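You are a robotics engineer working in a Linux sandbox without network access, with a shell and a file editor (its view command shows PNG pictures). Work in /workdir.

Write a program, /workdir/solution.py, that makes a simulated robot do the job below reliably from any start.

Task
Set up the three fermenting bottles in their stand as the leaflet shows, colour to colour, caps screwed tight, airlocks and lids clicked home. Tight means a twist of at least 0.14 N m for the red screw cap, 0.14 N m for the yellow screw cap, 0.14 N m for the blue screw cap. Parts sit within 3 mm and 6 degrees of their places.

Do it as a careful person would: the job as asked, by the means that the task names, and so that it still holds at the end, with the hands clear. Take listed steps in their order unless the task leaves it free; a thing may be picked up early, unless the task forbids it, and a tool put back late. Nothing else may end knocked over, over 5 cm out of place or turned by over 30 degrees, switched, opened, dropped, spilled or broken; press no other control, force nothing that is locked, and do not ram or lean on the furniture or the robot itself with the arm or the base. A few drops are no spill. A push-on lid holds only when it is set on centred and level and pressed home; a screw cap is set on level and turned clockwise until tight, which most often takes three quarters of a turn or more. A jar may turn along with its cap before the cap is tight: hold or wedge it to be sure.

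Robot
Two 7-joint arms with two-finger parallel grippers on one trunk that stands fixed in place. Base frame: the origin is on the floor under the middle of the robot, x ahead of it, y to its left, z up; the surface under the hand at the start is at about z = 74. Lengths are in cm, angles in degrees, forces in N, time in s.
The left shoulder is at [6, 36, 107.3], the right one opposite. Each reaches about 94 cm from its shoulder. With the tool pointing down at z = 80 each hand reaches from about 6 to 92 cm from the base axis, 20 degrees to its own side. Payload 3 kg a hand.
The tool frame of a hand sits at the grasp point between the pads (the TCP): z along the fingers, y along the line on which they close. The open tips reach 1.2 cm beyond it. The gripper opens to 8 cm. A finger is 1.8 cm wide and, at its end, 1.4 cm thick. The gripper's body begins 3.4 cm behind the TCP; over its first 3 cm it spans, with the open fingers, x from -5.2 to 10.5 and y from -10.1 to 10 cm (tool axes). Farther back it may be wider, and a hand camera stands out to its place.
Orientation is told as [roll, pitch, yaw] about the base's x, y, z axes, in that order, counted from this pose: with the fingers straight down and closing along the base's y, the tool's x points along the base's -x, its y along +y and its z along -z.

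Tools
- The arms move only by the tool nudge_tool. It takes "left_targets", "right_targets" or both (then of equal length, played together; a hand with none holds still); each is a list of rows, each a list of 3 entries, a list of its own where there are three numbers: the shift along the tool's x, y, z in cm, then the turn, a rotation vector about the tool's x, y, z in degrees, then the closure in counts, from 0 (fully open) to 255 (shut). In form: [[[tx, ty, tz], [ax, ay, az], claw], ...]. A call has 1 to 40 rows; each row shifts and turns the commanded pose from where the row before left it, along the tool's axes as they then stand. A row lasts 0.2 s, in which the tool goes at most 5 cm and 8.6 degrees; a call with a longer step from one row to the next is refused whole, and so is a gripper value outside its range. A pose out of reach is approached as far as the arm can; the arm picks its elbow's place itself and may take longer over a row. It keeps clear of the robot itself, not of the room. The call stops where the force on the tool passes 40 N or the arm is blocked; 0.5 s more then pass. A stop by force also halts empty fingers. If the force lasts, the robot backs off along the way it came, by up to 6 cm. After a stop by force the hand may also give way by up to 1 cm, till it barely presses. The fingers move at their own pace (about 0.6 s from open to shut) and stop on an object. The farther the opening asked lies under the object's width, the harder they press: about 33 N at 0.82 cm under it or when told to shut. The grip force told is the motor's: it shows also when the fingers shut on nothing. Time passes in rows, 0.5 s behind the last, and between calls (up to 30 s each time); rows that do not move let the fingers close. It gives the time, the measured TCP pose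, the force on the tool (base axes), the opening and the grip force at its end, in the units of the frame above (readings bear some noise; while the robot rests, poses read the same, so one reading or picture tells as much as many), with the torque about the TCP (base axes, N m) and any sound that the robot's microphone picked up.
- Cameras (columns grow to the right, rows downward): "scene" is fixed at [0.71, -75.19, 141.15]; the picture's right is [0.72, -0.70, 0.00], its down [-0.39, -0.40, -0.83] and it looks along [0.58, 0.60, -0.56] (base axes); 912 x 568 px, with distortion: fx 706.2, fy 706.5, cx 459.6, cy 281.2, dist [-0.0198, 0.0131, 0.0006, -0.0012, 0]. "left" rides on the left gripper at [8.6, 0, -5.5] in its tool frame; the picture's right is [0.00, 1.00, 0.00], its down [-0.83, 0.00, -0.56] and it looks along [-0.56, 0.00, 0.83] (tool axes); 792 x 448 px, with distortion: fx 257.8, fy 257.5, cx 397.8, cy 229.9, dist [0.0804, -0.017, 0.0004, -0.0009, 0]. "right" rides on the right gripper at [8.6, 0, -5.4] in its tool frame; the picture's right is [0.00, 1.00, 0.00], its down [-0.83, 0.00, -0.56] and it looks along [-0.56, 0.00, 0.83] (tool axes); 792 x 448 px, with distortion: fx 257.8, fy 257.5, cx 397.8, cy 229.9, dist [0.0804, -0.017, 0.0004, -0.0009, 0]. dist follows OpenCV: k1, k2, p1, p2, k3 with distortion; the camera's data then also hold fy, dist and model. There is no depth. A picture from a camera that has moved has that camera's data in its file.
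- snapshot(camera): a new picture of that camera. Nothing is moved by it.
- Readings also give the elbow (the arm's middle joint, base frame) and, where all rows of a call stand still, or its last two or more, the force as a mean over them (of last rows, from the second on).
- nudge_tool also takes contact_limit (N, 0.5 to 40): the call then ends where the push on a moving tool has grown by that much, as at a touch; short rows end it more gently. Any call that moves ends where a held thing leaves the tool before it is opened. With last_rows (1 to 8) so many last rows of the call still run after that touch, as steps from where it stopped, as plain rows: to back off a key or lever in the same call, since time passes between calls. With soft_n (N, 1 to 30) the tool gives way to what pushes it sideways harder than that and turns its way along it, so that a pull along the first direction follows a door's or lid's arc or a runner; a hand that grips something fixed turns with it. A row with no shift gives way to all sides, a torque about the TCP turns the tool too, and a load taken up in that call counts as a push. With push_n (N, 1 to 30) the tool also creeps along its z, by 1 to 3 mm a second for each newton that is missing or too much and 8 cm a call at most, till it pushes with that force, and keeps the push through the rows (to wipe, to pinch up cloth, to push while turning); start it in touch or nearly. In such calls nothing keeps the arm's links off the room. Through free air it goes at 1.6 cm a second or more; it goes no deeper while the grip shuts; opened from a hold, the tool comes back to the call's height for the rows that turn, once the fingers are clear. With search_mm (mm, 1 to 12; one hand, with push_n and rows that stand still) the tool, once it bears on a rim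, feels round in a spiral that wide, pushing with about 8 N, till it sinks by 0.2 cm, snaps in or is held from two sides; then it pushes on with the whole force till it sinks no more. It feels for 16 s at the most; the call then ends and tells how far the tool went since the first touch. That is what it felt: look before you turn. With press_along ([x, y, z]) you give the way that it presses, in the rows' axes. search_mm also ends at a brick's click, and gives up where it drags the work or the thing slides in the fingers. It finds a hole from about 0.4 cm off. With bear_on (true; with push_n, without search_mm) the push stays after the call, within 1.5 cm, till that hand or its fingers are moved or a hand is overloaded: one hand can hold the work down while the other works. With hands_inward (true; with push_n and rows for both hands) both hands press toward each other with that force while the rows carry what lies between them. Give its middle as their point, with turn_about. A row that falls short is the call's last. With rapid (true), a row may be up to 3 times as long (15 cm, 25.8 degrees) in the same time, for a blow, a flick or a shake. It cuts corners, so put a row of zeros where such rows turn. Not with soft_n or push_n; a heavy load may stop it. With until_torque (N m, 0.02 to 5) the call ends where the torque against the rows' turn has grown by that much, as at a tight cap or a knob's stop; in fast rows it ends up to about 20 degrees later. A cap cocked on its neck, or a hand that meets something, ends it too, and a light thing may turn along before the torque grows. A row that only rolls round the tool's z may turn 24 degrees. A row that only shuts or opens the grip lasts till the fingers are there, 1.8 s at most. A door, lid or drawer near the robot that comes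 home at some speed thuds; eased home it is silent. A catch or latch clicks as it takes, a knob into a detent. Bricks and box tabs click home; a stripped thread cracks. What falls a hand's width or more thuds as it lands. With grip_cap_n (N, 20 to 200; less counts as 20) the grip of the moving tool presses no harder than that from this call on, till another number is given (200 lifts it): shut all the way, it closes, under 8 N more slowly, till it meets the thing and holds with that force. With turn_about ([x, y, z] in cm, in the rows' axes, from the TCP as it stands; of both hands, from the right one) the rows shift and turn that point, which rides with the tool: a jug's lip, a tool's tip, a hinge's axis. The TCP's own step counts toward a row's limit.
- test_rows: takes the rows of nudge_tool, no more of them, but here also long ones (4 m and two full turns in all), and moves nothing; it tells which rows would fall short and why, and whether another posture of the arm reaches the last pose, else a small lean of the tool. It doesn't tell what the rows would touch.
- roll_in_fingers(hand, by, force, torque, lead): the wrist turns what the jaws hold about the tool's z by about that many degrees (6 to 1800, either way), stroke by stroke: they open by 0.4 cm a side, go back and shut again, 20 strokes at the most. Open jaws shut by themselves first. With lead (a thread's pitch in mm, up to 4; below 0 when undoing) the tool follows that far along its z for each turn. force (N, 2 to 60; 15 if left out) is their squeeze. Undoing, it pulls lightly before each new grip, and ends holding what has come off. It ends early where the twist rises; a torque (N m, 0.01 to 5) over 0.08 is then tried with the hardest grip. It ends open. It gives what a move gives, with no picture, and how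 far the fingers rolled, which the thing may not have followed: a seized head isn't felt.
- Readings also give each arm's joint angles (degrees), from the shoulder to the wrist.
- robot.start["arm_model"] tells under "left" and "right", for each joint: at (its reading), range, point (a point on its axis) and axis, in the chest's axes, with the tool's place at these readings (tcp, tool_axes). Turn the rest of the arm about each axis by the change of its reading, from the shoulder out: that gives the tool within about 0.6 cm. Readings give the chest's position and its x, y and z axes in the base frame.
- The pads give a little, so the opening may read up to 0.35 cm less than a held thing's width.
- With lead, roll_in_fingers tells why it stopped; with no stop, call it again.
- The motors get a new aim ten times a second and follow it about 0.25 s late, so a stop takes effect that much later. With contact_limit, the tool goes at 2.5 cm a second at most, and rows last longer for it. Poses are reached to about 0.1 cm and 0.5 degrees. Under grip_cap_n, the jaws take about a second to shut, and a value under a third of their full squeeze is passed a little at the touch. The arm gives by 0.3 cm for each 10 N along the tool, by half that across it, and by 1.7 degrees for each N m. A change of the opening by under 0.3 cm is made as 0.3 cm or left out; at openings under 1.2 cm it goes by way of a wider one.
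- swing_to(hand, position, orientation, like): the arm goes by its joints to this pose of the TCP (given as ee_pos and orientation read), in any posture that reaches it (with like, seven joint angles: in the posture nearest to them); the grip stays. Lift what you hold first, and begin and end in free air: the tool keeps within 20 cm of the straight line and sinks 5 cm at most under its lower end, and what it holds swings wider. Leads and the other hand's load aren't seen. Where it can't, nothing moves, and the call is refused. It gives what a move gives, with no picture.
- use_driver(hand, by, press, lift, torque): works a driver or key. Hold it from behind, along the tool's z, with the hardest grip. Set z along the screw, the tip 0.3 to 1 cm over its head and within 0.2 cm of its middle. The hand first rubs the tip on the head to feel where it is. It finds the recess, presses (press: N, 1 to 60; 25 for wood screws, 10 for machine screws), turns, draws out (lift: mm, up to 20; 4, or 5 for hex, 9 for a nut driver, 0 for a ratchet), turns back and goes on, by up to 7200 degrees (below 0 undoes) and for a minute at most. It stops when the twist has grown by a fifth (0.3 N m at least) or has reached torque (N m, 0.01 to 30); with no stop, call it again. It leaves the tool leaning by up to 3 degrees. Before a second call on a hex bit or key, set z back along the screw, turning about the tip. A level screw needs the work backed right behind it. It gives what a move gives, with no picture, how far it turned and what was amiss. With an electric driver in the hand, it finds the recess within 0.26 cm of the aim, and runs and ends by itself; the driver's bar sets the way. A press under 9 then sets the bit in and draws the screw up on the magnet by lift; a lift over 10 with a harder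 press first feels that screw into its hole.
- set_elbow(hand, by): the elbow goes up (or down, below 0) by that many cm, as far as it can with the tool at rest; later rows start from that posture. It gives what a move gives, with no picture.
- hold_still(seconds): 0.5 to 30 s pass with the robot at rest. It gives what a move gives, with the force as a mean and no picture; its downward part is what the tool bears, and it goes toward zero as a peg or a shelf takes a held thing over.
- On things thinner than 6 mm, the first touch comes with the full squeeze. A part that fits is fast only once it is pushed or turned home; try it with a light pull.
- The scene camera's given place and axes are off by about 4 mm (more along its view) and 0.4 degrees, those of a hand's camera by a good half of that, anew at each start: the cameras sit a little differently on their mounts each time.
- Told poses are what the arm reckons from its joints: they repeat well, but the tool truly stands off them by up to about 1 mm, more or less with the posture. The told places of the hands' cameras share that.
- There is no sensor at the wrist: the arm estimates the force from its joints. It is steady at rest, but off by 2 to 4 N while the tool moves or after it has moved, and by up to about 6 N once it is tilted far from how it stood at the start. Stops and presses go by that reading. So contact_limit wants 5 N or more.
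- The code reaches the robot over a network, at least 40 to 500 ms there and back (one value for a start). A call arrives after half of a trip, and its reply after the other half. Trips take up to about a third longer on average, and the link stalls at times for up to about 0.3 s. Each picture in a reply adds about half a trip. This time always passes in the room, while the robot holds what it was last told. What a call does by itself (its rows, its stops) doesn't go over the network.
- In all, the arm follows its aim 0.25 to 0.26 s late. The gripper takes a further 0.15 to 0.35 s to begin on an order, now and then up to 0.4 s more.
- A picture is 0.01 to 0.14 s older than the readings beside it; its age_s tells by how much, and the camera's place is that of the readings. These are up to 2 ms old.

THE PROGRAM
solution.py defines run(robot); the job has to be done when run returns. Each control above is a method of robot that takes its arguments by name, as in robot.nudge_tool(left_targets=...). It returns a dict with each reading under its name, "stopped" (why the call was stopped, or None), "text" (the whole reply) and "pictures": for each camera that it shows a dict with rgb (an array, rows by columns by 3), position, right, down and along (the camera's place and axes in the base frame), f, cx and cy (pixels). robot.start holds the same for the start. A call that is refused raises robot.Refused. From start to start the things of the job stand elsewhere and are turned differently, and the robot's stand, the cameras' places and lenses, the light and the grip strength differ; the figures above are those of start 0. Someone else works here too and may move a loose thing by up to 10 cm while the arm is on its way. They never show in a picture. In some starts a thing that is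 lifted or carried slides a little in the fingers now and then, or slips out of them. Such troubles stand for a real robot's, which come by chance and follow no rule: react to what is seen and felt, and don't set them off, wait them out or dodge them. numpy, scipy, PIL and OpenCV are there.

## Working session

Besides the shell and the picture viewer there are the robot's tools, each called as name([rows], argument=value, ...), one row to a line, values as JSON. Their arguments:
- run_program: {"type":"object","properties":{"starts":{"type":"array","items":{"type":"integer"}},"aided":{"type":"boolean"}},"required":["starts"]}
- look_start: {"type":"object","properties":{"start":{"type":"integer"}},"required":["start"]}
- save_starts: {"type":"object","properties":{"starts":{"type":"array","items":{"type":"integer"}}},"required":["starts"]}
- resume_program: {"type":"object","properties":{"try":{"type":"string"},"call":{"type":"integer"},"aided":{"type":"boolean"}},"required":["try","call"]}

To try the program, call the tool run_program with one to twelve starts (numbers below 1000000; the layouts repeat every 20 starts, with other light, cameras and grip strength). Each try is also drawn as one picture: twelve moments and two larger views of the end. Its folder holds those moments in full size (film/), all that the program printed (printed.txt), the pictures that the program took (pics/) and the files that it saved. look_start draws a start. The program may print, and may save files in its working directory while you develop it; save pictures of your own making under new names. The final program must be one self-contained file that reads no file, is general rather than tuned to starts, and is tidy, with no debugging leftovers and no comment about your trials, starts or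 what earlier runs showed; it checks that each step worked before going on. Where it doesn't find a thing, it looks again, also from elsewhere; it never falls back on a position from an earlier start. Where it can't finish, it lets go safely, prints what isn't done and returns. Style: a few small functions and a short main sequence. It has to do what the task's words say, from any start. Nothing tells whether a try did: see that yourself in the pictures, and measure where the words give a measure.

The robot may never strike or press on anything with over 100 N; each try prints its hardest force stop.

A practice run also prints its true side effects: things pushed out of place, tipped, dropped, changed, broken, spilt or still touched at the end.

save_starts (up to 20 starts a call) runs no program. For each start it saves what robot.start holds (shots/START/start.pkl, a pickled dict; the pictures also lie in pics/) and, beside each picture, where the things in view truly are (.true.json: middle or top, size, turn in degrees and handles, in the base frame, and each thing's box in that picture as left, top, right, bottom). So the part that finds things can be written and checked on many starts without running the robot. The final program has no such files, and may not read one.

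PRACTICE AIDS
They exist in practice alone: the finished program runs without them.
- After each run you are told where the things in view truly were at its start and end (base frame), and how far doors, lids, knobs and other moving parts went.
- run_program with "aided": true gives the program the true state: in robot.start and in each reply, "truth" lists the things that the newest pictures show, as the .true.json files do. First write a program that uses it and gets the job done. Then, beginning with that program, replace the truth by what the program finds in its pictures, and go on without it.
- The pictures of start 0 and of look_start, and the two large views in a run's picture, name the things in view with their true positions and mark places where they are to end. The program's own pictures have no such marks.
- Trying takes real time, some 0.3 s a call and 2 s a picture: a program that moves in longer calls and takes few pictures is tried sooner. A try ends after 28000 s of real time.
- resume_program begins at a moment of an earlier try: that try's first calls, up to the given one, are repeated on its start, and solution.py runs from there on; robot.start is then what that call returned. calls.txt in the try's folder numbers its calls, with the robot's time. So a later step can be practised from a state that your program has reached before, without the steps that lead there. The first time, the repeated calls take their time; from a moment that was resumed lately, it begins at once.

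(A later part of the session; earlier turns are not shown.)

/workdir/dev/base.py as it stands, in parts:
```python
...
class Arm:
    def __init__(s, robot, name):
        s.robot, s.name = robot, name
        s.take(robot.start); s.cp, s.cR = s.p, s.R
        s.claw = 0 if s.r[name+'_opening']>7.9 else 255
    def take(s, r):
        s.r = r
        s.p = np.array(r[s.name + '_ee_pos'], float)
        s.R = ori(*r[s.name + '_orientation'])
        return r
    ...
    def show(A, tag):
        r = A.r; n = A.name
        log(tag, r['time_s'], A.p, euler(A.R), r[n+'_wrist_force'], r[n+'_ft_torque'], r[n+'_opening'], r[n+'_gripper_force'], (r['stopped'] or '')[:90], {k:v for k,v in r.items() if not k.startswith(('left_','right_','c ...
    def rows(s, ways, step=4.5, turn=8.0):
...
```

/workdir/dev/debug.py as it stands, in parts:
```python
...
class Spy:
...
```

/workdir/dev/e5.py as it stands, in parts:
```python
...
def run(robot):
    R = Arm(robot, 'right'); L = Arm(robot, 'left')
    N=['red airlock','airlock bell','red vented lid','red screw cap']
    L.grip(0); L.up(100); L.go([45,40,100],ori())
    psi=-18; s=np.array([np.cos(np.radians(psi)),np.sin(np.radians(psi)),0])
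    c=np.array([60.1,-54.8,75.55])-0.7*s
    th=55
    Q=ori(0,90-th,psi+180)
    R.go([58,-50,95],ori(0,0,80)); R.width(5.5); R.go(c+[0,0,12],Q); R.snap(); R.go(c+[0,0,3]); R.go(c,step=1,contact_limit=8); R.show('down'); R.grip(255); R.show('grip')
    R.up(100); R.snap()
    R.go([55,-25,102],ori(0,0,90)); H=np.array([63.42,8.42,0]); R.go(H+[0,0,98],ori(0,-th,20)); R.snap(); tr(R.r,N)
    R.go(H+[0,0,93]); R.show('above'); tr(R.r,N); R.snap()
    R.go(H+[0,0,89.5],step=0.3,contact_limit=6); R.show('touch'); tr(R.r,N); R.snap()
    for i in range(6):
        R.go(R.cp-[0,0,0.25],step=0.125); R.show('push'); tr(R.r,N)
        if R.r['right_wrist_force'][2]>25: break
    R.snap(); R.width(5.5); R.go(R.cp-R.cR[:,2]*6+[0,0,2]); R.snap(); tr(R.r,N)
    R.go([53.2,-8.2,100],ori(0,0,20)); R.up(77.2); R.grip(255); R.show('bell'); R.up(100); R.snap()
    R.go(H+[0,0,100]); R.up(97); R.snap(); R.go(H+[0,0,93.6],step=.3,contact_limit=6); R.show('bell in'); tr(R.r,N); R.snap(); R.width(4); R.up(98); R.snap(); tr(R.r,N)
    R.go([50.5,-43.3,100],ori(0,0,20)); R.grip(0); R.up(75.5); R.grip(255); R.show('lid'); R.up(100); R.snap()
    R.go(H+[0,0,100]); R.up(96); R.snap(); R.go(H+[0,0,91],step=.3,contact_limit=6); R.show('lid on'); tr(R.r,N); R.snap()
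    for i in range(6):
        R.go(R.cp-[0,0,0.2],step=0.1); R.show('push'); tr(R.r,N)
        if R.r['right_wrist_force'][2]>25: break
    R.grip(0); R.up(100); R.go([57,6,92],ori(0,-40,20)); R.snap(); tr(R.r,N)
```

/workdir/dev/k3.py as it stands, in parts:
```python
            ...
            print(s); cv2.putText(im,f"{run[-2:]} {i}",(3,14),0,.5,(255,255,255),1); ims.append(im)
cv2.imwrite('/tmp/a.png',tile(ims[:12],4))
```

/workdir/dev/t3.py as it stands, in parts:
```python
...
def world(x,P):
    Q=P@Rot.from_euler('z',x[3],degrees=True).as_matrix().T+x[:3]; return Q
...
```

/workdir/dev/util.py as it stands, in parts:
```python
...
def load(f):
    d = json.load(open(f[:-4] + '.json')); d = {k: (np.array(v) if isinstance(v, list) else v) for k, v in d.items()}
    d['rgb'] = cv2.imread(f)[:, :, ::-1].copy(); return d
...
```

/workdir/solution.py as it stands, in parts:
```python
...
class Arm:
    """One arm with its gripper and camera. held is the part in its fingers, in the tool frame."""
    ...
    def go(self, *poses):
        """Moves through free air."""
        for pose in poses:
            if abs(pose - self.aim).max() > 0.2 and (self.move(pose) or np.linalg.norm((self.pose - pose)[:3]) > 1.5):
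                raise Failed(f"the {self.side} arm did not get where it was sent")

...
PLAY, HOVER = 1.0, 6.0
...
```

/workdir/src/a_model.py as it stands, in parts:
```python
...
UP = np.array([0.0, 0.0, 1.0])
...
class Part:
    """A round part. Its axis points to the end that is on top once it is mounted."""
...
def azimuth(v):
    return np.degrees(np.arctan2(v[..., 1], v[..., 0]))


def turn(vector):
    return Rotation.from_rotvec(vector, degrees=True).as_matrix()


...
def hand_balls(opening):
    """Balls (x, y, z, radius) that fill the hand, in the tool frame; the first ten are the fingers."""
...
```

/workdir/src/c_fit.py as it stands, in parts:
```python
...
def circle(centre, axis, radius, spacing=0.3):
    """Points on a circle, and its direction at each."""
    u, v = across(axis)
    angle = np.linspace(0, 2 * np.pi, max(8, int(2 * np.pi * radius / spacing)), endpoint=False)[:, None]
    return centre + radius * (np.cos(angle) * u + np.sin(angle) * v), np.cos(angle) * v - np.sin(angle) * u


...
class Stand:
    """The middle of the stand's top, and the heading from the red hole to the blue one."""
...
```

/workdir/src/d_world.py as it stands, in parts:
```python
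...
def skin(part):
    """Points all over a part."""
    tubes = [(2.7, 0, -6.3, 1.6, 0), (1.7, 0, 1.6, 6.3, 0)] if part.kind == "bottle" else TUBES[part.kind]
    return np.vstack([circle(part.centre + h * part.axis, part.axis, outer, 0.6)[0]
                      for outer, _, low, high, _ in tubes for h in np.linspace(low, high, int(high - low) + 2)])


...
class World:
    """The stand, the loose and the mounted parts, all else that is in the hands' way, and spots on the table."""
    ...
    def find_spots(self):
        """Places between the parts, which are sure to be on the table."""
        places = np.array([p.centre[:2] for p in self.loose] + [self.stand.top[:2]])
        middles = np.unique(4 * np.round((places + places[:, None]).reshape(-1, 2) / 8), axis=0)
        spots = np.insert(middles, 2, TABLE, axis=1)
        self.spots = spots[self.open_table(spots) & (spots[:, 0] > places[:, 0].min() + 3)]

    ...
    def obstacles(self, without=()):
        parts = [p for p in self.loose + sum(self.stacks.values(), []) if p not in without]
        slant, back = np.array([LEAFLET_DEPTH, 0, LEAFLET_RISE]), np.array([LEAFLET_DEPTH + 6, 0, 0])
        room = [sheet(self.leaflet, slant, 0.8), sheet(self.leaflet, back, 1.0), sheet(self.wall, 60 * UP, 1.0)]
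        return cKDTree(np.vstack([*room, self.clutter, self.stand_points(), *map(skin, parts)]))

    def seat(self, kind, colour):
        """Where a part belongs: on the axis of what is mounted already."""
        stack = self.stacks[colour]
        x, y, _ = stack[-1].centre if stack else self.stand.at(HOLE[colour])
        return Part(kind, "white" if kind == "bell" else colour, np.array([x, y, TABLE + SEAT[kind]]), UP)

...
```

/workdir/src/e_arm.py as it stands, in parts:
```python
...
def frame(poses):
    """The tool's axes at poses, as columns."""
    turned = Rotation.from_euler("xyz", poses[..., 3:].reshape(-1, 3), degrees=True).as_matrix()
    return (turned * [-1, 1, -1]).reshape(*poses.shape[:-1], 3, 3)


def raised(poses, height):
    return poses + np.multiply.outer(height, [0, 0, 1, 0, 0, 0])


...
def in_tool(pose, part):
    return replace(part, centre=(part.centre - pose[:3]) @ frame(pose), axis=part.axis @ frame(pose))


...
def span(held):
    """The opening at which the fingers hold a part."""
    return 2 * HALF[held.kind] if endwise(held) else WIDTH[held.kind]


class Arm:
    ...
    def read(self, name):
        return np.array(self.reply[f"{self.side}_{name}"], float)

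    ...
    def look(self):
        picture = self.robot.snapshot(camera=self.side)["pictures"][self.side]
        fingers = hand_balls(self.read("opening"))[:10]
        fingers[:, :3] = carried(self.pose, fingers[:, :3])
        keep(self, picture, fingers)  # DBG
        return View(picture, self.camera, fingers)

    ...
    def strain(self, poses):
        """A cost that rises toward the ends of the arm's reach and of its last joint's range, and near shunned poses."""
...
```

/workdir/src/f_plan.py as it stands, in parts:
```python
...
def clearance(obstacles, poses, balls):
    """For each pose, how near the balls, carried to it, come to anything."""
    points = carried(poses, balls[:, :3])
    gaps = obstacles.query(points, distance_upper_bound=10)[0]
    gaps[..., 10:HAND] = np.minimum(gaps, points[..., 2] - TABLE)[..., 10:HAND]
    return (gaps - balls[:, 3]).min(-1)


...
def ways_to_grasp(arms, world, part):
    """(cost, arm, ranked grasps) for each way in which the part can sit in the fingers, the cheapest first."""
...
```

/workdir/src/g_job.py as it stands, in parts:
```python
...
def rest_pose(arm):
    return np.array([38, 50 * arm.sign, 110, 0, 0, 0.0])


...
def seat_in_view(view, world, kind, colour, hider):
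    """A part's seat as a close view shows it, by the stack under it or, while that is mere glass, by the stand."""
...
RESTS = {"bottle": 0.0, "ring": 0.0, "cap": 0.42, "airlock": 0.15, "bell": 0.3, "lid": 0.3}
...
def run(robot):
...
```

```bash
cd /workdir && cat src/g_job.py; cat dev/debug.py dev/build.py
```

```text
# ---------------------------------------------------------------- looking round

OUTLOOKS = {"left": [(40, 34), (47, 6), (64, 10), (56, 40)], "right": [(43, -24), (59, -22), (64, -52), (50, -56)]}
CLOSE = (8, 6, 4, 3, 2, 2)  # pixels within which edges are sought in a close view, round by round


def rest_pose(arm):
    return np.array([38, 50 * arm.sign, 110, 0, 0, 0.0])


def travel(arm, world, goal):
    """Takes the hand to a pose, fast only where there is plenty of room."""
    if abs(goal - arm.aim).max() > 1:
        obstacles = world.obstacles()
        way = next((w for w in routes(arm, obstacles, goal)[:8] if arm.can_follow(w)), None)
        if way is None:
            arm.shunned.append(goal)
            raise Failed(f"the {arm.side} arm finds no way")
        for pose in way:
            roomy = clearance(obstacles, trail([arm.aim, pose], 2.5, 12), arm.balls()).min() > 4.5
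            arm.go(pose, pace=FAST if roomy and pose[2] > arm.aim[2] - 3 else SLOW)


def park(arms, world, but=None):
    for arm in arms:
        if arm is not but:
            travel(arm, world, rest_pose(arm))


def tour(arms, shift):
    """Pictures of the whole table from high above it, taken from the rest poses and back."""
    views = []
    for arm in arms:
        for x, y in OUTLOOKS[arm.side]:
            arm.go(np.array([x - abs(shift), y + shift, 110, 0, 15, 0]), pace=FAST)
            views.append(arm.look())
        arm.go(rest_pose(arm), pace=FAST)
    return views


def calibrate(arm, stand, leaflet):
    """Finds the camera's fix from views round the stand; returns the stand as this arm sees it."""
    place, views = np.array([min(stand.top[0] - 2, leaflet[:, 0].min() - 10), stand.top[1], 0]), []
    outward = azimuth(place - arm.shoulder)
    poses = [np.array([*place[:2], z, 0, pitch, outward - arm.sign * yaw])
             for yaw, pitch, z in [(0, -25, 97), (-90, 0, 94), (0, 0, 94), (90, 0, 94), (180, 0, 94), (90, 25, 95)]]
    arm.go(raised(poses[0], 10), pace=FAST)
    for pose in poses:
        if arm.can_follow([pose]):
            arm.go(pose, pace=FAST)
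            views.append(arm.look())
    arm.go(raised(arm.aim, 10), rest_pose(arm), pace=FAST)
    return stand.refined(views, [1, 1, 0.05, 1e-3, 1e-3, 3] + [0.2] * 6, (14, 12, 10, *CLOSE))


def survey(arms):
    """Finds the stand, the parts and the obstacles, and brings both arms to agree on where they are."""
    for arm in arms:
        arm.go(raised(arm.aim, 110 - arm.aim[2]), rest_pose(arm), pace=FAST)
    for shift in (0, 6, -6):
        views = tour(arms, shift)
        if stand := find_stand(views):
            break
    else:
        raise Failed("the stand is not to be seen")
    leaflet, _ = backdrop(views, stand)
    seen = [calibrate(arm, stand, leaflet) for arm in arms]
    stand = Stand(np.append(np.mean([s.top[:2] for s in seen], 0), TABLE + STAND_SIZE[2]), seen[0].yaw)
    for arm, own in zip(arms, seen):
        arm.camera.offset = stand.top - own.top
        arm.aim = arm.pose
    world = World(stand, *backdrop(views, stand))
    world.find_parts(views)
    world.find_clutter(views)
    world.find_spots()
    note_world(arms, world, seen)  # DBG
    return world


def on_table(view, part):
    """A loose part as a close view shows it."""
    guesses = [replace(part, axis=turn(a * UP) @ part.axis) for a in (range(-30, 31, 10) if part.lying else [0])]
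    rough = max((match(view, guess, 1.5) for guess in guesses), key=lambda p: p.score)
    fine = refine([view], [rough], [0.2, 0.2, 1e-3, 1e-3, 1e-3, 5 if part.lying else 1e-3], CLOSE[2:])
    note_fit("loose", part, rough, fine)  # DBG
    if rough.score < 0.5:
        raise Failed(f"the {part} is not where it was")
    return fine


def in_fingers(view, pose, held):
    """The held part as a view shows it; it may have slid or swung between the pads."""
    part, axes, fits = in_room(pose, held), frame(pose).T, []
    for x, z, swing in grid(*[[0, -0.4, 0.4, -0.8, 0.8]] * 2, [0, -12, 12]).reshape(-1, 3):
        about = turn(swing * axes[1])
        guess = replace(part, centre=pose[:3] + about @ (part.centre - pose[:3]) + [x, 0, z] @ axes, axis=about @ part.axis)
        fit = refine([view], [guess], [0.2, 0.05, 0.2, 0.5, 5 if swing else 0.5, 0.5], (7, 5, 3, 2), axes)
        fits.append((fit.score - 0.1 * np.linalg.norm(fit.centre - part.centre) - 0.08 * bool(swing), fit))
    return max(fits, key=lambda f: f[0])[1]


def seat_in_view(view, world, kind, colour, hider):
    """A part's seat as a close view shows it, by the stack under it or, while that is mere glass, by the stand."""
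    seat, stack, spread = world.seat(kind, colour), world.stacks[colour][:STEPS.index(kind)], [0.25, 0.25, 0.15] + [0.01] * 3
    if len(stack) > 1:
        fit = refine([view], stack[:4], spread, CLOSE, hiders=[hider, *stack[4:]])
        shift = fit.centre - stack[:4][-1].centre
    else:
        fit = world.stand.refined([view], spread, CLOSE, [hider, *sum(world.stacks.values(), [])])
        shift = fit.top - world.stand.top
    log("SEAT", round(fit.score, 2), shift)  # DBG
    return replace(seat, centre=seat.centre + shift * (fit.score > 0.4))


def height_over_seat(view, world, kind, colour, expected):
    """How far over its seat a view shows a part that has been put there."""
    seat = seat_in_view(view, world, kind, colour, world.seat(kind, colour))
    part, hiders = replace(seat, centre=seat.centre + expected * UP), world.stacks[colour] * (kind == "bell")
    fit = max((refine([view], [part], [0.08, 0.08, 0.3, 1, 1, 1], r, hiders=hiders) for r in (CLOSE, CLOSE[3:])), key=lambda p: p.score)
    log("SITS", part, round(fit.score, 2), round(match(view, part, 0.3).score, 2), fit.centre - part.centre, err(seat))  # DBG
    if fit.score + match(view, part, 0.3).score < 1.05 or abs(fit.centre[2] - part.centre[2]) > 0.35:
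        raise Failed(f"the {part} is not on its seat")
    return fit.centre[2] - seat.centre[2]


# ---------------------------------------------------------------- doing

# How far over its seat a part first meets what takes it, and how far over it a light push leaves it.
ENTRY = {"bottle": 2.0, "ring": 2.9, "cap": 1.5, "airlock": 1.8, "bell": 3.0, "lid": 1.7}
RESTS = {"bottle": 0.0, "ring": 0.0, "cap": 0.42, "airlock": 0.15, "bell": 0.3, "lid": 0.3}
CLICKS = ("airlock", "lid")
NUDGES = [(0, 0), (0, 0), (0.2, 0), (-0.2, 0), (0, 0.2), (0, -0.2)]
TIGHT, CAP_PUSH = 0.14, 26.0  # N m, N


def pick(arm, world, part, grasp):
    """Takes a loose part off the table."""
    width, seen = span(in_tool(grasp, part)), part
    arm.grip(width + PLAY)
    travel(arm, world, raised(grasp, HOVER))
    while True:
        last, seen = seen, on_table(arm.look(), seen)
        if apart(seen.centre, part.centre) > 2:
            raise Failed(f"the {part} is being moved")
        swung = (azimuth(seen.axis) - azimuth(last.axis) + 180) % 360 - 180 if part.lying else 0
        grasp = grasps(seen, grasp[4], [grasp[5] + swung])[0]
        arm.go(raised(grasp, HOVER - 1))
        if apart(seen.centre, last.centre) < 0.6 or last is not part:
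            break
    if arm.lower(grasp) > 0.3:
        arm.shunned.append(grasp)
        raise Failed(f"something is in the way of the {part}")
    arm.grip(0)
    if abs(arm.read("opening") - width) > 0.4:
        raise Failed(f"the fingers missed the {part}")
    arm.held = in_tool(arm.pose, seen)
    arm.held.centre[1] = 0
    world.loose.remove(part)
    note_held("picked", arm)  # DBG
    arm.go(raised(arm.aim, HOVER))


def put_aside(arms, arm, world):
    pose = reachable(arm, ways_to_put_aside(arms, arm, world))
    if pose is None:
        raise Failed(f"there is no room for the {arm.held}")
    travel(arm, world, raised(pose, 2.5))
    arm.lower(raised(pose, -0.3))
    world.loose.append(in_room(pose, arm.held))
    arm.release(span(arm.held) + PLAY)
    arm.go(raised(arm.aim, HOVER))


def shift(arms, world, part):
    """Moves a part from where it is hard to mount to where that is easy."""
    for _, arm, picks in ways_to_grasp(arms, world, part)[:6]:
        park(arms, world, but=arm)
        if (grasp := reachable(arm, picks)) is not None:
            log("SHIFT", part, part.centre, arm.side, grasp, picks[0][0])  # DBG
            pick(arm, world, part, grasp)
            return put_aside(arms, arm, world)
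    raise Failed(f"no hand gets at the {part}")


def make_room(arms, world):
    """Moves the parts that the bottles would hem in."""
    for part in [p for p in world.loose if p.kind != "bottle"]:
        later = world.ahead(part.kind)
        if cheapest(plans(arms, later, part, world.stack_for(part))) > AWKWARD:
            if cheapest(ways_to_grasp(arms, world, part)) + 1 < cheapest(ways_to_grasp(arms, later, part)):
                shift(arms, world, part)


def fetch(arms, world, seat, colour, limit):
    """Picks up the part for a seat, if it can be mounted in one go at less than that cost; returns the arm that has it."""
    options = [(*plan, part) for part in world.loose_for(seat) for plan in plans(arms, world, part, colour)]
    for cost, arm, picks, puts, part in sorted((o for o in options if o[0] < limit), key=lambda o: o[0]):
        park(arms, world, but=arm)
        if (grasp := reachable(arm, picks)) is not None and reachable(arm, puts) is not None:
            log("FETCH", part, part.centre, arm.side, grasp, round(cost, 2))  # DBG
            pick(arm, world, part, grasp)
            return arm


def aligned(arm, world, colour, yaw):
    """The pose that brings the held part onto its seat, from one view of both."""
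    note_held("hover", arm, world.seat(arm.held.kind, colour))  # DBG
    view = arm.look()
    part = in_fingers(view, arm.pose, arm.held)
    log("HELD", round(part.score, 2), in_tool(arm.pose, part).centre - arm.held.centre, round(upright_pitch(in_tool(arm.pose, part)) - upright_pitch(arm.held), 1), err(part))  # DBG
    if part.score < 0.5:
        raise Failed(f"the {part} has shifted too far in the fingers")
    arm.held = in_tool(arm.pose, part)
    return settings(arm.held, seat_in_view(view, world, part.kind, colour, part).centre, upright_pitch(arm.held), [yaw])[0]


def insert(arm, world, colour, pose):
    """Lowers the held part onto its seat; where it lands on a rim, lifts it, looks again and tries a little aside."""
    kind = arm.held.kind
    for nudge in NUDGES:
        arm.go(raised(pose, ENTRY[kind] + 2))
        pose = aligned(arm, world, colour, pose[5])
        pose[:3] += nudge @ heading(pose[5] + np.array([0, 90]))
        arm.go(raised(pose, ENTRY[kind] + 0.6))
        arm.heard = ""
        if arm.lower(raised(pose, RESTS[kind] - 0.4)) < 0.8:
            return
    raise Failed(f"the {arm.held} does not go in")


def press_home(arm):
    """Presses down, harder and harder, until there is a click."""
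    lowest = arm.pose[2] - 1.2
    while "snap" not in arm.heard:
        if arm.read("wrist_force")[2] > 31 or arm.pose[2] < lowest or arm.move(raised(arm.aim, -0.2), CREEP):
            if "snap" not in arm.heard:
                raise Failed(f"the {arm.held} did not click")


def mount(arms, world, kind, colour):
    """Fetches a part, puts it on its seat and checks that it is there."""
    seat = world.seat(kind, colour)
    if len(world.stacks[colour]) > STEPS.index(kind):
        return
    arm = fetch(arms, world, seat, colour, AWKWARD)
    if arm is None:
        shift(arms, world, world.loose_for(seat)[0])
        arm = fetch(arms, world, seat, colour, TOO_DEAR)
    pose = arm and reachable(arm, ways_to_seat(arm, world.obstacles(world.stacks[colour]), arm.held, seat))
    if pose is None:
        raise Failed(f"no hand gets the {seat} to its seat")
    travel(arm, world, raised(pose, ENTRY[kind] + 2))
    insert(arm, world, colour, pose)
    if kind in CLICKS:
        press_home(arm)
    note_held("in", arm, seat)  # DBG
    arm.release(span(arm.held) + ROOMY)
    arm.go(raised(arm.aim, HOVER))
    note_held("after", arm, seat)  # DBG
    height_over_seat(arm.look(), world, kind, colour, RESTS[kind] * (kind == "cap"))
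    world.stacks[colour].append(seat)


def stroke(arm, start, length):
    """Grips the cap, bears down so that its bottle stays put, and turns; returns the mean twist."""
    arm.go(start, pace=(1.2, 8))
    arm.grip(0)
    if abs(arm.read("opening") - WIDTH["cap"]) > 0.4:
        raise Failed("the fingers missed the cap")
    arm.press(CAP_PUSH)
    arm.press(CAP_PUSH)
    twists = []
    for _ in range(6):
        arm.press(CAP_PUSH, length / 6)
        twists.append(arm.read("ft_torque")[2])
        note_turn(arm, STATE["cap"])  # DBG
    if arm.pose[2] < start[2] - 1:
        raise Failed("the fingers slid off the cap")
    arm.release(WIDTH["cap"] + ROOMY)
    return np.mean(twists)


def tighten(arms, world, colour):
    """Screws a cap down by two turns or more, until a whole stroke takes enough more twist than the free-running first."""
    cap = world.stacks[colour][-1]
    arm, length, start = max(((a, *longest_stroke(a, world, cap)) for a in arms), key=lambda o: o[1] + 0.5 * o[0].aim[0])
    log("TIGHTEN", colour, arm.side, length, start); STATE["cap"] = cap  # DBG
    if length < 45:
        raise Failed(f"no hand has room to turn the {cap}")
    park(arms, world, but=arm)
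    arm.grip(WIDTH["cap"] + ROOMY)
    travel(arm, world, raised(start, HOVER))
    note_held("cap", arm, cap)  # DBG
    start[:3] += seat_in_view(arm.look(), world, "airlock", colour, world.seat("bottle", colour)).centre - world.seat("airlock", colour).centre
    arm.go(raised(start, 3))
    if arm.lower(start) > 0.3:
        arm.shunned.append(start)
        raise Failed(f"something is in the way of the {cap}")
    twists = [stroke(arm, start, length) for _ in range(int(np.ceil(720 / length)))]
    while twists[-1] - twists[0] < TIGHT and len(twists) * length < 1400:
        twists.append(stroke(arm, start, length))
    arm.go(raised(arm.aim, HOVER))
    note_held("tight", arm, cap)  # DBG
    if height_over_seat(arm.look(), world, "cap", colour, 0) > 0.18:
        raise Failed(f"the {cap} is not screwed down")
    print(f"the {cap} is down, with a twist of {twists[-1] - twists[0]:.2f} N m")
    log("TWISTS", np.array(twists))  # DBG


def recover(arms, world, attempt):
    """Backs off after a step has failed, empties the hands and looks the table over again."""
    for arm in sorted(arms, key=lambda a: a.held is not None):
        if arm.held is None and arm.aim[2] < 100:
            arm.release(max(arm.read("opening") + PLAY, 3))
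        if arm.aim[2] < 100:
            arm.go(raised(arm.aim, HOVER))
        arm.look()  # DBG
        if arm.held:
            put_aside(arms, arm, world)
        travel(arm, world, rest_pose(arm))
        arm.grip(8)
    world.find_parts(tour(arms, (0, 5, -5)[attempt % 3]), fallen=True)
    note_loose(world)  # DBG


def persist(step, arms, world, *what):
    """Tries a step until it works, recovering after each failure; tells whether it did."""
    for attempt in range(4):
        try:
            step(arms, world, *what)
            return True
        except Failed as trouble:
            print(f"{trouble}; looking again")
            log("FAILED", trouble)  # DBG
        for _ in range(3):
            try:
                recover(arms, world, attempt)
                break
            except Failed as trouble:
                print(f"{trouble}; backing off")
                log("FAILED2", trouble)  # DBG
    return False


def run(robot):
    robot = Spy(robot)  # DBG
    arms, undone = [Arm(robot, side) for side in ("left", "right")], {}
    try:
        world = survey(arms)
        persist(make_room, arms, world)
        for kind in STEPS:
            for colour in (c for c in COLOURS if c not in undone):
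                if not persist(mount, arms, world, kind, colour) or kind == "cap" and not persist(tighten, arms, world, colour):
                    undone[colour] = kind
        park(arms, world)
    except Failed as trouble:
        print("not done:", trouble)
    finally:  # DBG
        dump()  # DBG
    for colour, kind in undone.items():
        print(f"not done: the {colour} bottle from its {kind} on")


import pickle, time
np.set_printoptions(precision=2, suppress=True, linewidth=250)
LOG = open('log.txt', 'w'); KEPT = []; STATE = dict(truth=[], tag=None, time=0)
NAMES = {'bottle': 'brew bottle', 'ring': 'neck ring', 'cap': 'screw cap', 'airlock': 'airlock', 'lid': 'vented lid'}
def log(*a): print(*a, file=LOG, flush=True)
class Spy:
    def __init__(s, robot): s.robot = robot; s.start = robot.start; s.Refused = robot.Refused; s.n = 0
    def __getattr__(s, name):
        def call(**k):
            r = getattr(s.robot, name)(**k); s.n += 1; STATE['n'] = s.n
            if 'truth' in r: STATE['truth'] = r['truth']
            STATE['time'] = r.get('time_s', STATE['time']); return r
        return call
def true_of(part):
    name = 'airlock bell' if part.kind == 'bell' else f'{part.colour} {NAMES[part.kind]}'
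    T = [t for t in STATE['truth'] if t['name'] == name]
    return min(T, key=lambda t: np.linalg.norm(t['centre'] - part.centre), default=None)
def err(part):
    t = true_of(part)
    return '?' if t is None else f"true-est {t['centre'] - part.centre} tilt {t['tilt']} yaw {t['yaw']}"
def show(arm, pose, options):
    r = arm.reply
    extra = {k: v for k, v in r.items() if not k.startswith(('left', 'right', 'chest', 'stop')) and k not in ('text', 'truth', 'pictures', 'time_s')}
    log(f"   #{STATE['n']} {r['time_s']} {arm.side[0]}", arm.pose, 'miss', (arm.pose - pose)[:3], 'F', arm.read('wrist_force'), 'w', arm.read('opening'), ''.join(k[0] for k in options), (r['stopped'] or '')[:150], extra or '', err(in_room(arm.pose, arm.held)) if arm.held else '')
def keep(arm, picture, fingers):
    KEPT.append(dict(lens={k: v for k, v in picture.items() if k != 'rgb'}, side=arm.side, fix=arm.camera.fix.copy(), offset=arm.camera.offset.copy(), white=arm.camera.white, fingers=fingers, pose=arm.pose, n=STATE['n'], held=arm.held and dict(vars(arm.held)), tag=STATE['tag'], truth=STATE['truth']))
    STATE['tag'] = None
    log('   picture', len(KEPT) - 1)
def note_fit(tag, part, rough, fine):
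    KEPT[-1]['tag'] = (tag, dict(vars(part)))
    log('FIT', part, 'moved', fine.centre - part.centre, 'scores', round(rough.score, 2), round(fine.score, 2), 'fine-rough', fine.centre - rough.centre, 'az', azimuth(part.axis).round(), azimuth(fine.axis).round(), err(fine))
def note_held(tag, arm, seat=None):
    STATE['tag'] = (tag, seat and dict(vars(seat)))
    log(tag.upper(), arm.held or '', err(in_room(arm.pose, arm.held)) if arm.held else '', ('seat ' + err(seat)) if seat else '')
def note_turn(arm, cap, turned=0):
    c, b = true_of(cap), true_of(replace(cap, kind='bottle'))
    log('TURN', cap.colour, turned, 'z', arm.pose[2].round(2), 'F', arm.read('wrist_force'), 'tz', arm.read('ft_torque')[2], *((b['yaw'], (c['yaw'] - b['yaw']) % 360, c['centre'], c['tilt']) if c and b else ()))
def note_loose(world):
    log('LOOSE', [(str(p), p.centre.round(1).tolist(), p.lying, round(p.score, 2)) for p in world.loose])
def note_world(arms, world, seen):
    log('WORLD', world.stand, [round(s.score, 2) for s in seen], [(a.camera.fix, a.camera.offset) for a in arms], world.leaflet.ravel(), world.wall[:, 0], len(world.loose), 'cpu', time.process_time())
    note_loose(world)
    STATE['world'] = dict(stand=(world.stand.top, world.stand.yaw), leaflet=world.leaflet, wall=world.wall, clutter=world.clutter, loose=[(p.kind, p.colour, p.centre, p.axis) for p in world.loose], cams={a.side: (a.camera.fix, a.camera.offset) for a in arms})
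def dump():
    log('END', STATE['time'], 'cpu', time.process_time())
    pickle.dump(dict(kept=KEPT, world=STATE.get('world')), open('data.pkl', 'wb'))

def note_test(arm, poses, answer):
    if f"{arm.side} hand would fall short" in answer: log("   test", arm.side, poses[-1], str(answer[f"{arm.side} hand would fall short"])[:130])
import sys,os
text=''.join(open('/workdir/src/'+f).read() for f in sorted(os.listdir('/workdir/src')) if f.endswith('.py'))
if 'final' in sys.argv: text=''.join(l for l in text.splitlines(True) if not l.rstrip().endswith('# DBG'))
else: text+=open('/workdir/dev/debug.py').read()
for a in sys.argv[1:]:
    if a.endswith('.py'): text+='\n'+open(a).read()
open('/workdir/solution.py','w').write(text); compile(text,'s','exec'); print(len(text.splitlines()),'lines')
```

```bash
cd /workdir && cat dev/lib.py dev/p1.py dev/k.py dev/x1.py; ls runs runs/015* | head -80; ls /tmp/w*.pkl; grep -h -o "'heard': '[^']*'" runs/01*/log.txt runs/01*/*/log.txt 2>/dev/null | sort | uniq -c
```

```text
from data import *
import time
exec(''.join(open('/workdir/src/'+f).read() for f in sorted(__import__('os').listdir('/workdir/src')) if f.endswith('.py')))
NAMES={'bottle':'brew bottle','ring':'neck ring','cap':'screw cap','airlock':'airlock','lid':'vented lid'}
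def mkviews(data,tag='survey',cams=None):
    cams=cams or {a:Camera([e for e in data if e['arm']==a][0]['pic']) for a in('left','right')}
    out=[]
    for e in data:
        if e['tag']==tag:
            b=hand_balls(8)[:10]; b[:,:3]=b[:,:3]@e['R'].T+e['p']
            out.append(View(e['pic'],cams[e['arm']],b)); out[-1].arm=e['arm']
    return out,cams
def world_of(s):
    data,truth=dataset(s); views,cams=mkviews(data); cal,_=mkviews(data,'cal',cams)
    w=World(); w.stand=find_stand(views); first=w.stand
    w.stand=replace(w.stand,top=np.append(w.stand.top[:2],77))
    sc=[]
    for i,a in enumerate(cams):
        st=w.stand.refined([v for v in cal if v.arm==a],[1,1,.3,1e-3,1e-3,3,.2,.2,.2,.2,.2,.2],(14,12,10,8,6,4,3,2,2)); sc.append(round(st.score,2))
        if i==0: w.stand=Stand(np.append(st.top[:2],77),st.yaw)
        cams[a].offset=w.stand.top-st.top
    w.leaflet,w.wall=backdrop(views,w.stand)
    return w,views,truth,first,sc,cams
from lib import *
class Robot:
    def __init__(s,l): s.start=pickle.load(open(f'/workdir/shots/{l}/start.pkl','rb'))
def load_world(l):
    d=pickle.load(open(f'/tmp/w{l}.pkl','rb')); w=World(Stand(*d['stand']),d['leaflet'],d['wall'],d['clutter'])
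    w.loose=[Part(*p) for p in d['loose']]; w.find_spots(); return w
def do_shift(arms,w,part,c,out,tag):
    G=ways_to_grasp(arms,w,part)
    if not G: out.append(f'{tag} NOGRASP {part} {part.centre[:2].round()}'); return part
    cost,arm,picks=G[0]; g=picks[0][1]; arm.held=in_tool(g,part); w.loose.remove(part)
    A=ways_to_put_aside(arms,arm,w,g[4],c); new=in_room(A[0][1],arm.held); w.loose.append(new)
    out.append(f'{tag} {part} {part.centre[:2].round()} {"end" if endwise(arm.held) else ""} p{g[4]:.0f} {picks[0][0]:.1f}->{new.centre[:2].round()} {A[0][0]:.1f}'); arm.held=None
    return new
if __name__=='__main__':
  for l in map(int,sys.argv[1:]):
    w=load_world(l); r=Robot(l); arms=[Arm(r,s) for s in('left','right')]; out=[]; t0=time.process_time()
    for part in [p for p in w.loose if p.kind!='bottle']:
        c,later=('yellow' if part.kind=='bell' else part.colour),w.ahead(part.kind)
        if cheapest(plans(arms,later,part,c))>AWKWARD and cheapest(ways_to_grasp(arms,w,part))+1<cheapest(ways_to_grasp(arms,later,part)): do_shift(arms,w,part,c,out,'EARLY')
    for kind in STEPS:
        for c in ('yellow','red','blue'):
            seat=w.seat(kind,c); part=[p for p in w.loose if (p.kind,p.colour)==(kind,seat.colour)][0]
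            P=plans(arms,w,part,c)
            if cheapest(P)>AWKWARD: part=do_shift(arms,w,part,c,out,'SHIFT'); P=plans(arms,w,part,c)
            if cheapest(P)>2.6: out.append(f'{part} {cheapest(P):.1f}')
            w.loose.remove(part); w.stacks[c].append(seat)
            if kind=='cap':
                L=[longest_stroke(a,w,seat)[0] for a in arms]
                if max(L)<180: out.append(f'stroke {c} {L}')
    print(l,round(time.process_time()-t0),'; '.join(out))
from lib import *
import glob
def load_kept(run):
    d=glob.glob(f'/workdir/runs/{run}*')[0]
    D=pickle.load(open(d+'/data.pkl','rb'))
    fs=[f for f in sorted(glob.glob(d+'/pics/*.png'),key=lambda f:int(f.split('/')[-1].split('_')[0])) if '/000_' not in f]
    for k,f in zip(D['kept'],fs): k['file']=f
    return D
class Cam: pass
def view_of(k):
    c=Cam(); c.white,c.fix,c.offset=k['white'],k['fix'].copy(),k['offset'].copy()
    pic=dict(k['lens'],rgb=cv2.imread(k['file'])[:,:,::-1].copy())
    return View(pic,c,k['fingers'])
NAMES = {'bottle': 'brew bottle', 'ring': 'neck ring', 'cap': 'screw cap', 'airlock': 'airlock', 'lid': 'vented lid'}
def true_part(k,kind,colour,near):
    name='airlock bell' if kind=='bell' else f'{colour} {NAMES[kind]}'
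    T=[t for t in k['truth'] if t['name']==name]
    return min(T,key=lambda t:np.linalg.norm(t['centre']-near),default=None)
if __name__=='__main__':
    for run in sys.argv[1:]:
        D=load_kept(run)
        print(run,[(i,k['tag'][0],(k['held'] or k['tag'][1] or {}).get('kind')) for i,k in enumerate(D['kept']) if k['tag'] and k['tag'][0] in('hover',)])
def run(robot):
    robot = Spy(robot)
    robot.start = dict(robot.start, pictures={s: robot.snapshot(camera=s)['pictures'][s] for s in ('left',)})
    robot.start.setdefault('arm_model', {'left': {'point': [[6, 36, 0]]}})
    arm = Arm(robot, 'left'); cap = Part('cap', 'red', np.array([63.6, 8.4, 87.4]), UP)
    arm.claw = int(255 * (1 - 4.65 / 8))
    log(err(cap))
    for w in (4.65, 5.2, 6, 7, 8):
        arm.claw = int(255 * (1 - w / 8)); arm.reply = robot.nudge_tool(left_targets=[[[0, 0, 0], [0, 0, 0], arm.claw]]); arm.look(); log(w, arm.pose, arm.read('wrist_force'), arm.read('opening'), err(cap))
    log(arm.reply['text'][:1500])
    arm.reply = robot.nudge_tool(left_targets=[[[0, 0, -2], [0, 0, 0], 0]] * 2); arm.look(); log(arm.pose, err(cap))
runs:
002_start1
003_start0
004_start0
005_start0
006_start0
007_start0
008_start0
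009_start0
010_start0
011_start0
012_start5
013_start20
013_start21
013_start22
013_start23
013_start24
013_start25
013_start26
013_start27
013_start28
013_start29
014_start30
014_start31
014_start32
014_start33
014_start34
014_start35
014_start36
014_start37
014_start38
014_start39
015_start40
015_start47
015_start58
016_start40

runs/015_start40:
calls.txt
data.pkl
film
film.png
log.txt
pics
printed.txt
solution.py

runs/015_start47:
calls.txt
data.pkl
film
film.png
log.txt
pics
printed.txt
solution.py

runs/015_start58:
calls.txt
data.pkl
film
film.png
log.txt
pics
printed.txt
solution.py
/tmp/w0.pkl
/tmp/w1.pkl
/tmp/w10.pkl
/tmp/w11.pkl
/tmp/w12.pkl
/tmp/w13.pkl
/tmp/w14.pkl
/tmp/w15.pkl
/tmp/w16.pkl
/tmp/w17.pkl
/tmp/w18.pkl
/tmp/w19.pkl
/tmp/w2.pkl
/tmp/w3.pkl
/tmp/w4.pkl
/tmp/w5.pkl
/tmp/w6.pkl
/tmp/w7.pkl
/tmp/w8.pkl
/tmp/w9.pkl
      6 'heard': 'snap'
      1 'heard': 'snap, snap'
      1 'heard': 'thud, thud'
```

```bash
cd /workdir && python - <<'E'
import re
s=open('src/g_job.py').read()
old='''    start[:3] += seat_in_view(arm.look(), world, "airlock", colour, world.seat("bottle", colour)).centre - world.seat("airlock", colour).centre
'''
new='''    start[:3] += seat_in_view(arm.look(), world, "cap", colour, replace(cap, centre=cap.centre + RESTS["cap"] * UP)).centre - cap.centre
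'''
assert old in s
open('src/g_job.py','w').write(s.replace(old,new))
E
cat > dev/mock.py <<'E'
# dry run of the job logic: ideal kinematics, perception patched
import os,sys,pickle,time
os.makedirs('/tmp/mock',exist_ok=True); os.chdir('/tmp/mock')
exec(''.join(open('/workdir/src/'+f).read() for f in sorted(os.listdir('/workdir/src')) if f.endswith('.py'))+open('/workdir/dev/debug.py').read())
class Mock:
    Refused=RuntimeError
    def __init__(s,l):
        s.start=pickle.load(open(f'/workdir/shots/{l}/start.pkl','rb')); s.t=0; s.calls=0; s.pics=0; s.tests=0
        s.p={a:np.array(s.start[a+'_ee_pos'],float) for a in('left','right')}
        s.R={a:frame(np.array([0,0,0,*s.start[a+'_orientation']],float)) for a in s.p}
        s.w={a:8.0 for a in s.p}; s.j={a:s.start[a+'_joint angles'][6] for a in s.p}; s.yaw={a:0.0 for a in s.p}
    def reply(s):
        r=dict(stopped=None,time_s=round(s.t,1))
        for a,arm in zip(s.p,ARMS):
            e=Rotation.from_matrix(s.R[a]*[-1,1,-1]).as_euler('xyz',degrees=True)
            r.update({a+'_ee_pos':s.p[a].copy(),a+'_orientation':e,a+'_opening':s.w[a],a+'_wrist_force':[0,0,26 if STATE.get('stroke') else 0],a+'_ft_torque':[0,0,STATE.get('tz',0)],
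              a+'_joint angles':[0]*6+[(s.yaw[a]-azimuth(s.p[a]-arm.shoulder))*arm.sign]})
        return r
    def nudge_tool(s,left_targets=None,right_targets=None,contact_limit=None):
        a='left' if left_targets else 'right'; rows=left_targets or right_targets; assert len(rows)<=40; s.calls+=1
        for t,r,c in rows:
            assert np.linalg.norm(t)<=5 and np.linalg.norm(r)<=8.6,(t,r); assert 0<=c<=255
            s.p[a]=s.p[a]+s.R[a]@t; s.R[a]=s.R[a]@turn(r); s.t+=0.2
            y=Rotation.from_matrix(s.R[a]*[-1,1,-1]).as_euler('xyz',degrees=True)[2]; s.yaw[a]+=(y-s.yaw[a]+180)%360-180
            s.w[a]=STATE['width'] if c==255 else 8*(1-c/255)
        s.t+=0.8
        r=s.reply()
        if contact_limit: r['heard']='snap'
        return r
    def test_rows(s,**k): s.tests+=1; assert len(list(k.values())[0])<=40; return {}
    def snapshot(s,camera): s.pics+=1; return dict(pictures={camera:s.start['pictures'][camera]})
ARMS=[]
def survey(arms):
    ARMS[:]=arms
    d=pickle.load(open(f'/tmp/w{L}.pkl','rb')); w=World(Stand(*d['stand']),d['leaflet'],d['wall']-[1.5,0,0],d['clutter'])
    w.loose=[Part(*p) for p in d['loose']]; w.find_spots()
    for arm in arms: arm.go(raised(arm.aim, 110 - arm.aim[2]), rest_pose(arm), pace=FAST)
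    return w
_match,_refine,_pick,_stroke,_mount,_if=match,refine,pick,stroke,mount,in_fingers
REAL='real' in sys.argv
def match(view,part,slack):
    if REAL: _match(view,part,slack)
    return replace(part,score=1.0)
def refine(views,parts,*a,**k):
    if REAL: _refine(views,parts,*a,**k)
    return replace(parts[-1],score=1.0)
if not REAL: Stand.refined=lambda s,*a,**k:replace(s,score=1.0)
def pick(arm,world,part,grasp): STATE['width']=span(in_tool(grasp,part)); return _pick(arm,world,part,grasp)
def stroke(arm,start,length):
    STATE['width']=3.6; STATE['stroke']=1; r=_stroke(arm,start,length); STATE['tz']=STATE.get('tz',0)+0.1; STATE['stroke']=0; OUT.append(f'[{length:.0f}]') if length<170 else 0; return r
def recover(arms,world,attempt):
    for a in arms: a.held=None
_log=log
def log(*a):
    _log(*a)
    if a[0]=='SHIFT': OUT.append(f'SHIFT {a[1]} {a[2][:2].round()} p{a[4][4]:.0f} {a[5]:.1f};')
    if a[0]=='FETCH' and a[5]>2.8: OUT.append(f'{a[1]} {a[2][:2].round()} p{a[4][4]:.0f} {a[5]};')
    if a[0]=='FAILED': OUT.append(f'FAILED {a[1]};')
_print=print
def print(*a,**k):
    if 'file' in k or 'is down' not in a[0] and 'again' not in a[0]: _print(*a,**k)
for L in [int(a) for a in sys.argv[1:] if a.isdigit()]:
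    OUT=[]; m=Mock(L); t0=time.process_time(); KEPT.clear(); run(m)
    _print(L,'time',round(m.t),'calls',m.calls,'tests',m.tests,'pics',m.pics,'cpu',round(time.process_time()-t0),' '.join(OUT),flush=True)
E
export OMP_NUM_THREADS=1; python dev/mock.py 0 real
```

```text
0 time 928 calls 413 tests 103 pics 61 cpu 27 SHIFT yellow ring [87. 23.] p-26 3.5;
```

```bash
cd /workdir && export OMP_NUM_THREADS=1; (python dev/mock.py 1 2 3 4 5 6 7 8 9 > /tmp/m1.txt 2>&1 &) ; python dev/mock.py 10 11 12 13 14 15 16 17 18 19 > /tmp/m2.txt 2>&1; sleep 20; cat /tmp/m1.txt /tmp/m2.txt
```

```text
1 time 985 calls 430 tests 109 pics 62 cpu 30 blue ring [68.  9.] p20 3.32; SHIFT red airlock [ 65. -15.] p0 0.4; SHIFT blue airlock [ 72. -43.] p36 3.0;
not done: the red bottle from its airlock on
2 time 799 calls 357 tests 87 pics 51 cpu 19 FAILED no hand gets at the red airlock; FAILED no hand gets at the red airlock; FAILED no hand gets at the red airlock; FAILED no hand gets at the red airlock;
3 time 926 calls 414 tests 103 pics 61 cpu 21 SHIFT red airlock [ 82. -52.] p12 0.4;
4 time 1029 calls 446 tests 113 pics 63 cpu 32 SHIFT yellow airlock [ 72. -37.] p-12 0.9; SHIFT red airlock [ 67. -50.] p20 1.0; SHIFT blue airlock [ 76. -30.] p0 0.3;
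5 time 950 calls 417 tests 105 pics 61 cpu 20 SHIFT blue airlock [ 54. -31.] p12 1.1;
6 time 887 calls 411 tests 101 pics 61 cpu 22 SHIFT red airlock [ 79. -51.] p0 0.2;
7 time 1003 calls 439 tests 110 pics 63 cpu 23 SHIFT yellow airlock [ 67. -21.] p0 0.3; SHIFT red airlock [ 67. -34.] p0 0.3; SHIFT blue airlock [ 75. -45.] p0 1.0;
8 time 931 calls 412 tests 103 pics 61 cpu 20 SHIFT blue airlock [ 87. -48.] p-20 0.7;
9 time 952 calls 417 tests 105 pics 61 cpu 20 yellow ring [71. -5.] p20 2.88; SHIFT red airlock [ 82. -41.] p12 0.4;
10 time 866 calls 396 tests 97 pics 60 cpu 19 
11 time 911 calls 411 tests 101 pics 61 cpu 20 SHIFT yellow airlock [ 52. -32.] p0 0.2;
12 time 958 calls 420 tests 107 pics 61 cpu 20 SHIFT red airlock [ 80. -41.] p0 1.9;
13 time 1047 calls 447 tests 115 pics 63 cpu 25 SHIFT blue cap [76. 22.] p12 8.8; SHIFT red airlock [ 58. -43.] p-12 1.2; SHIFT blue airlock [ 72. -33.] p-12 0.5;
14 time 924 calls 404 tests 101 pics 60 cpu 18 
15 time 999 calls 431 tests 110 pics 62 cpu 22 SHIFT red lid [ 68. -12.] p0 0.6; yellow airlock [ 74. -38.] p28 2.97; SHIFT blue airlock [ 64. -42.] p0 0.8;
16 time 951 calls 419 tests 106 pics 61 cpu 19 SHIFT yellow ring [68.  4.] p0 0.5;
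not done: the blue bottle from its airlock on
17 time 862 calls 373 tests 90 pics 52 cpu 20 SHIFT yellow ring [ 56. -27.] p0 1.3; FAILED no hand gets at the blue airlock; FAILED no hand gets at the blue airlock; FAILED no hand gets at the blue airlock; FAILED no hand gets at the blue airlock;
18 time 872 calls 396 tests 97 pics 60 cpu 19 
19 time 931 calls 407 tests 103 pics 60 cpu 20 
```

```bash
cd /workdir && export OMP_NUM_THREADS=1; cat > dev/p5.py <<'E'
import sys
sys.argv=[sys.argv[0]]+[a for a in sys.argv[1:]]
L0,kind,colour=int(sys.argv[1]),sys.argv[2],sys.argv[3]; sys.argv=sys.argv[:1]
exec(open('/workdir/dev/mock.py').read())
L=L0; m=Mock(L); r=Spy(m); arms=[Arm(r,s) for s in('left','right')]; w=survey(arms)
_print('stand',w.stand,'leaflet',w.leaflet.round(1).tolist(),'wall',w.wall[:,0])
for p in w.loose: _print(p,p.centre.round(1),azimuth(p.axis).round() if p.lying else '')
part=[p for p in w.loose if (p.kind,p.colour)==(kind,colour)][0]
img=np.full((1000,1000,3),255,np.uint8)
ob=w.obstacles([part]).data
px=lambda p:(int(500-(p[1]-part.centre[1])*20),int(500-(p[0]-part.centre[0])*20))
for q in ob[np.argsort(ob[:,2])]:
    if q[2]<100: cv2.circle(img,px(q),3,tuple(map(int,cv2.applyColorMap(np.uint8([[min(255,(q[2]-74)*12)]]),cv2.COLORMAP_JET)[0,0])),-1)
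for q in skin(part): cv2.circle(img,px(q),2,(0,0,0),-1)
cv2.imwrite('/tmp/a.png',img)
TOO_DEAR=40
for c,a,picks in ways_to_grasp(arms,w,part)[:8]:
    g=picks[0][1]; _print(round(c,1),a.side,g,'strain',a.strain(g).round(2),'clear',clearance(w.obstacles([part]),g,hand_balls(span(in_tool(g,part))+PLAY)).round(2))
E
python dev/p5.py 2 airlock red; cp /tmp/a.png /tmp/a2.png; python dev/p5.py 17 airlock blue; cp /tmp/a.png /tmp/a17.png;  python dev/p5.py 13 cap blue; cp /tmp/a.png /tmp/a13.png; python -c "
import cv2,numpy as np
cv2.imwrite('/tmp/a.png',cv2.resize(np.hstack([cv2.imread(f'/tmp/a{i}.png') for i in (2,17,13)]),None,fx=0.6,fy=0.6,interpolation=cv2.INTER_AREA))"; ls shots/2/pics
```

```text
stand Stand(top=array([60.85,  3.73, 77.  ]), yaw=np.float64(-179.34117372144968), score=0.0) leaflet [[75.8, -20.0, 74.0], [77.1, 24.0, 74.0]] wall [95. 95.]
yellow lid [ 62.6 -23.1  75. ] 
blue lid [ 46.5 -19.4  75. ] 
red lid [ 69.2 -50.4  75. ] 
white bell [64.3 17.  75.6] 
red ring [47.6 22.9 74.5] 
blue ring [54.  14.2 74.5] 
blue bottle [67.7 24.8 80.3] 
white bell [69.4 -6.6 75.6] 
red bottle [68.3 35.9 80.3] 
blue airlock [ 62.9 -30.5  75.5] 60.0
yellow cap [51.3 39.2 75.2] 
yellow ring [48.1 -8.5 74.5] 
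yellow bottle [84.5 31.1 80.3] 
yellow airlock [ 54.8 -21.5  75.5] 40.0
blue cap [58.3 35.  75.2] 
red airlock [ 75.1 -24.3  75.5] -20.0
white bell [ 54.7 -39.   75.6] 
red cap [ 67.6 -11.7  75.2] 
10.7 right [ 75.77 -24.49  75.68   0.    46.   160.  ] strain 0.01 clear -0.3
10.8 right [ 75.77 -24.49  75.7    0.    36.   160.  ] strain 0.01 clear -0.31
22.9 right [ 75.77 -24.49  75.68   0.    28.   160.  ] strain 0.01 clear -0.79
25.2 right [ 75.77 -24.49  75.67   0.   -26.   -20.  ] strain 0.0 clear -0.85
26.6 right [ 75.77 -24.49  75.64   0.   -20.   -20.  ] strain 0.0 clear -0.88
26.6 right [ 75.77 -24.49  75.64   0.    20.   160.  ] strain 0.01 clear -0.88
27.0 right [ 75.77 -24.49  75.7    0.   -36.   -20.  ] strain 0.0 clear -0.89
stand Stand(top=array([ 46.76, -20.3 ,  77.  ]), yaw=np.float64(-90.50170780791291), score=0.0) leaflet [[62.2, -42.0, 74.0], [60.9, 1.5, 74.0]] wall [80.5 80.5]
red lid [ 37.6 -20.   75. ] 
blue lid [ 41.5 -44.5  75. ] 
blue ring [54.1  0.7 74.5] 
white bell [ 50.7 -48.2  75.5] 
red bottle [63.2  7.8 80.3] 
white bell [ 56.2 -33.   75.5] 
red ring [ 33.6 -12.4  74.5] 
yellow ring [ 56.3 -26.8  74.5] 
red cap [55.  10.7 75.2] 
yellow cap [49.3 18.8 75.2] 
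blue airlock [ 64.4 -48.4  75.5] 80.0
red airlock [ 48.2 -41.7  75.5] 60.0
yellow bottle [68.1 20.8 80.3] 
yellow lid [ 32.9 -60.5  75. ] 
yellow airlock [ 66.7 -67.5  75.5] -160.0
blue cap [42.3 10.5 75.2] 
white bell [ 50.6 -55.8  75.6] 
blue bottle [40.2  3.3 80.3] 
31.7 right [ 64.41 -48.4   75.7    0.   -36.   -10.  ] strain 0.0 clear -0.97
32.2 right [ 64.41 -48.4   75.7    0.    36.   170.  ] strain 0.27 clear -0.97
32.6 right [ 64.41 -48.4   75.67   0.   -26.   -10.  ] strain 0.0 clear -0.99
38.7 right [ 64.41 -48.4   75.68   0.    28.   170.  ] strain 0.27 clear -1.09
stand Stand(top=array([ 46.42, -12.45,  77.  ]), yaw=np.float64(-36.06244120958825), score=0.0) leaflet [[66.3, -27.5, 74.0], [65.4, 16.0, 74.0]] wall [85.5 85.5]
yellow lid [ 43.4 -27.8  75. ] 
red lid [ 48.  -33.9  75. ] 
blue lid [ 37.4 -44.4  75. ] 
blue ring [58.9 20.2 74.5] 
red bottle [47.7 22.5 80.3] 
yellow airlock [ 49.7 -45.6  75.5] -140.0
red ring [48.8 35.2 74.5] 
blue airlock [ 72.1 -33.   75.5] -20.0
red cap [51.  28.9 75.2] 
white bell [62.5 -6.2 75.5] 
white bell [ 70.4 -48.   75.6] 
blue bottle [68.6 21.6 80.3] 
yellow cap [38.7 15.8 75.2] 
red airlock [ 57.6 -42.7  75.5] -120.0
white bell [ 54.3 -33.5  75.5] 
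yellow ring [56.6 10.7 74.5] 
yellow bottle [65.  36.6 80.3] 
blue cap [76.1 22.1 75.2] 
8.8 left [ 76.23  22.07  75.56   0.    12.   -30.  ] strain 0.12 clear -0.21
13.6 left [  76.14   22.13   75.55    0.      0.   -130.  ] strain 0.0 clear -0.48
34.0 left [  76.25   22.13   75.56    0.    -12.   -180.  ] strain 0.21 clear -1.03
34.2 left [ 76.14  22.42  75.7    0.   -36.   -90.  ] strain 0.0 clear -1.04
35.1 left [76.14 22.42 75.7   0.   36.   90.  ] strain 0.66 clear -1.04
000_left.json
000_left.png
000_left.true.json
000_right.json
000_right.png
000_right.true.json
000_scene.json
000_scene.png
000_scene.true.json
```

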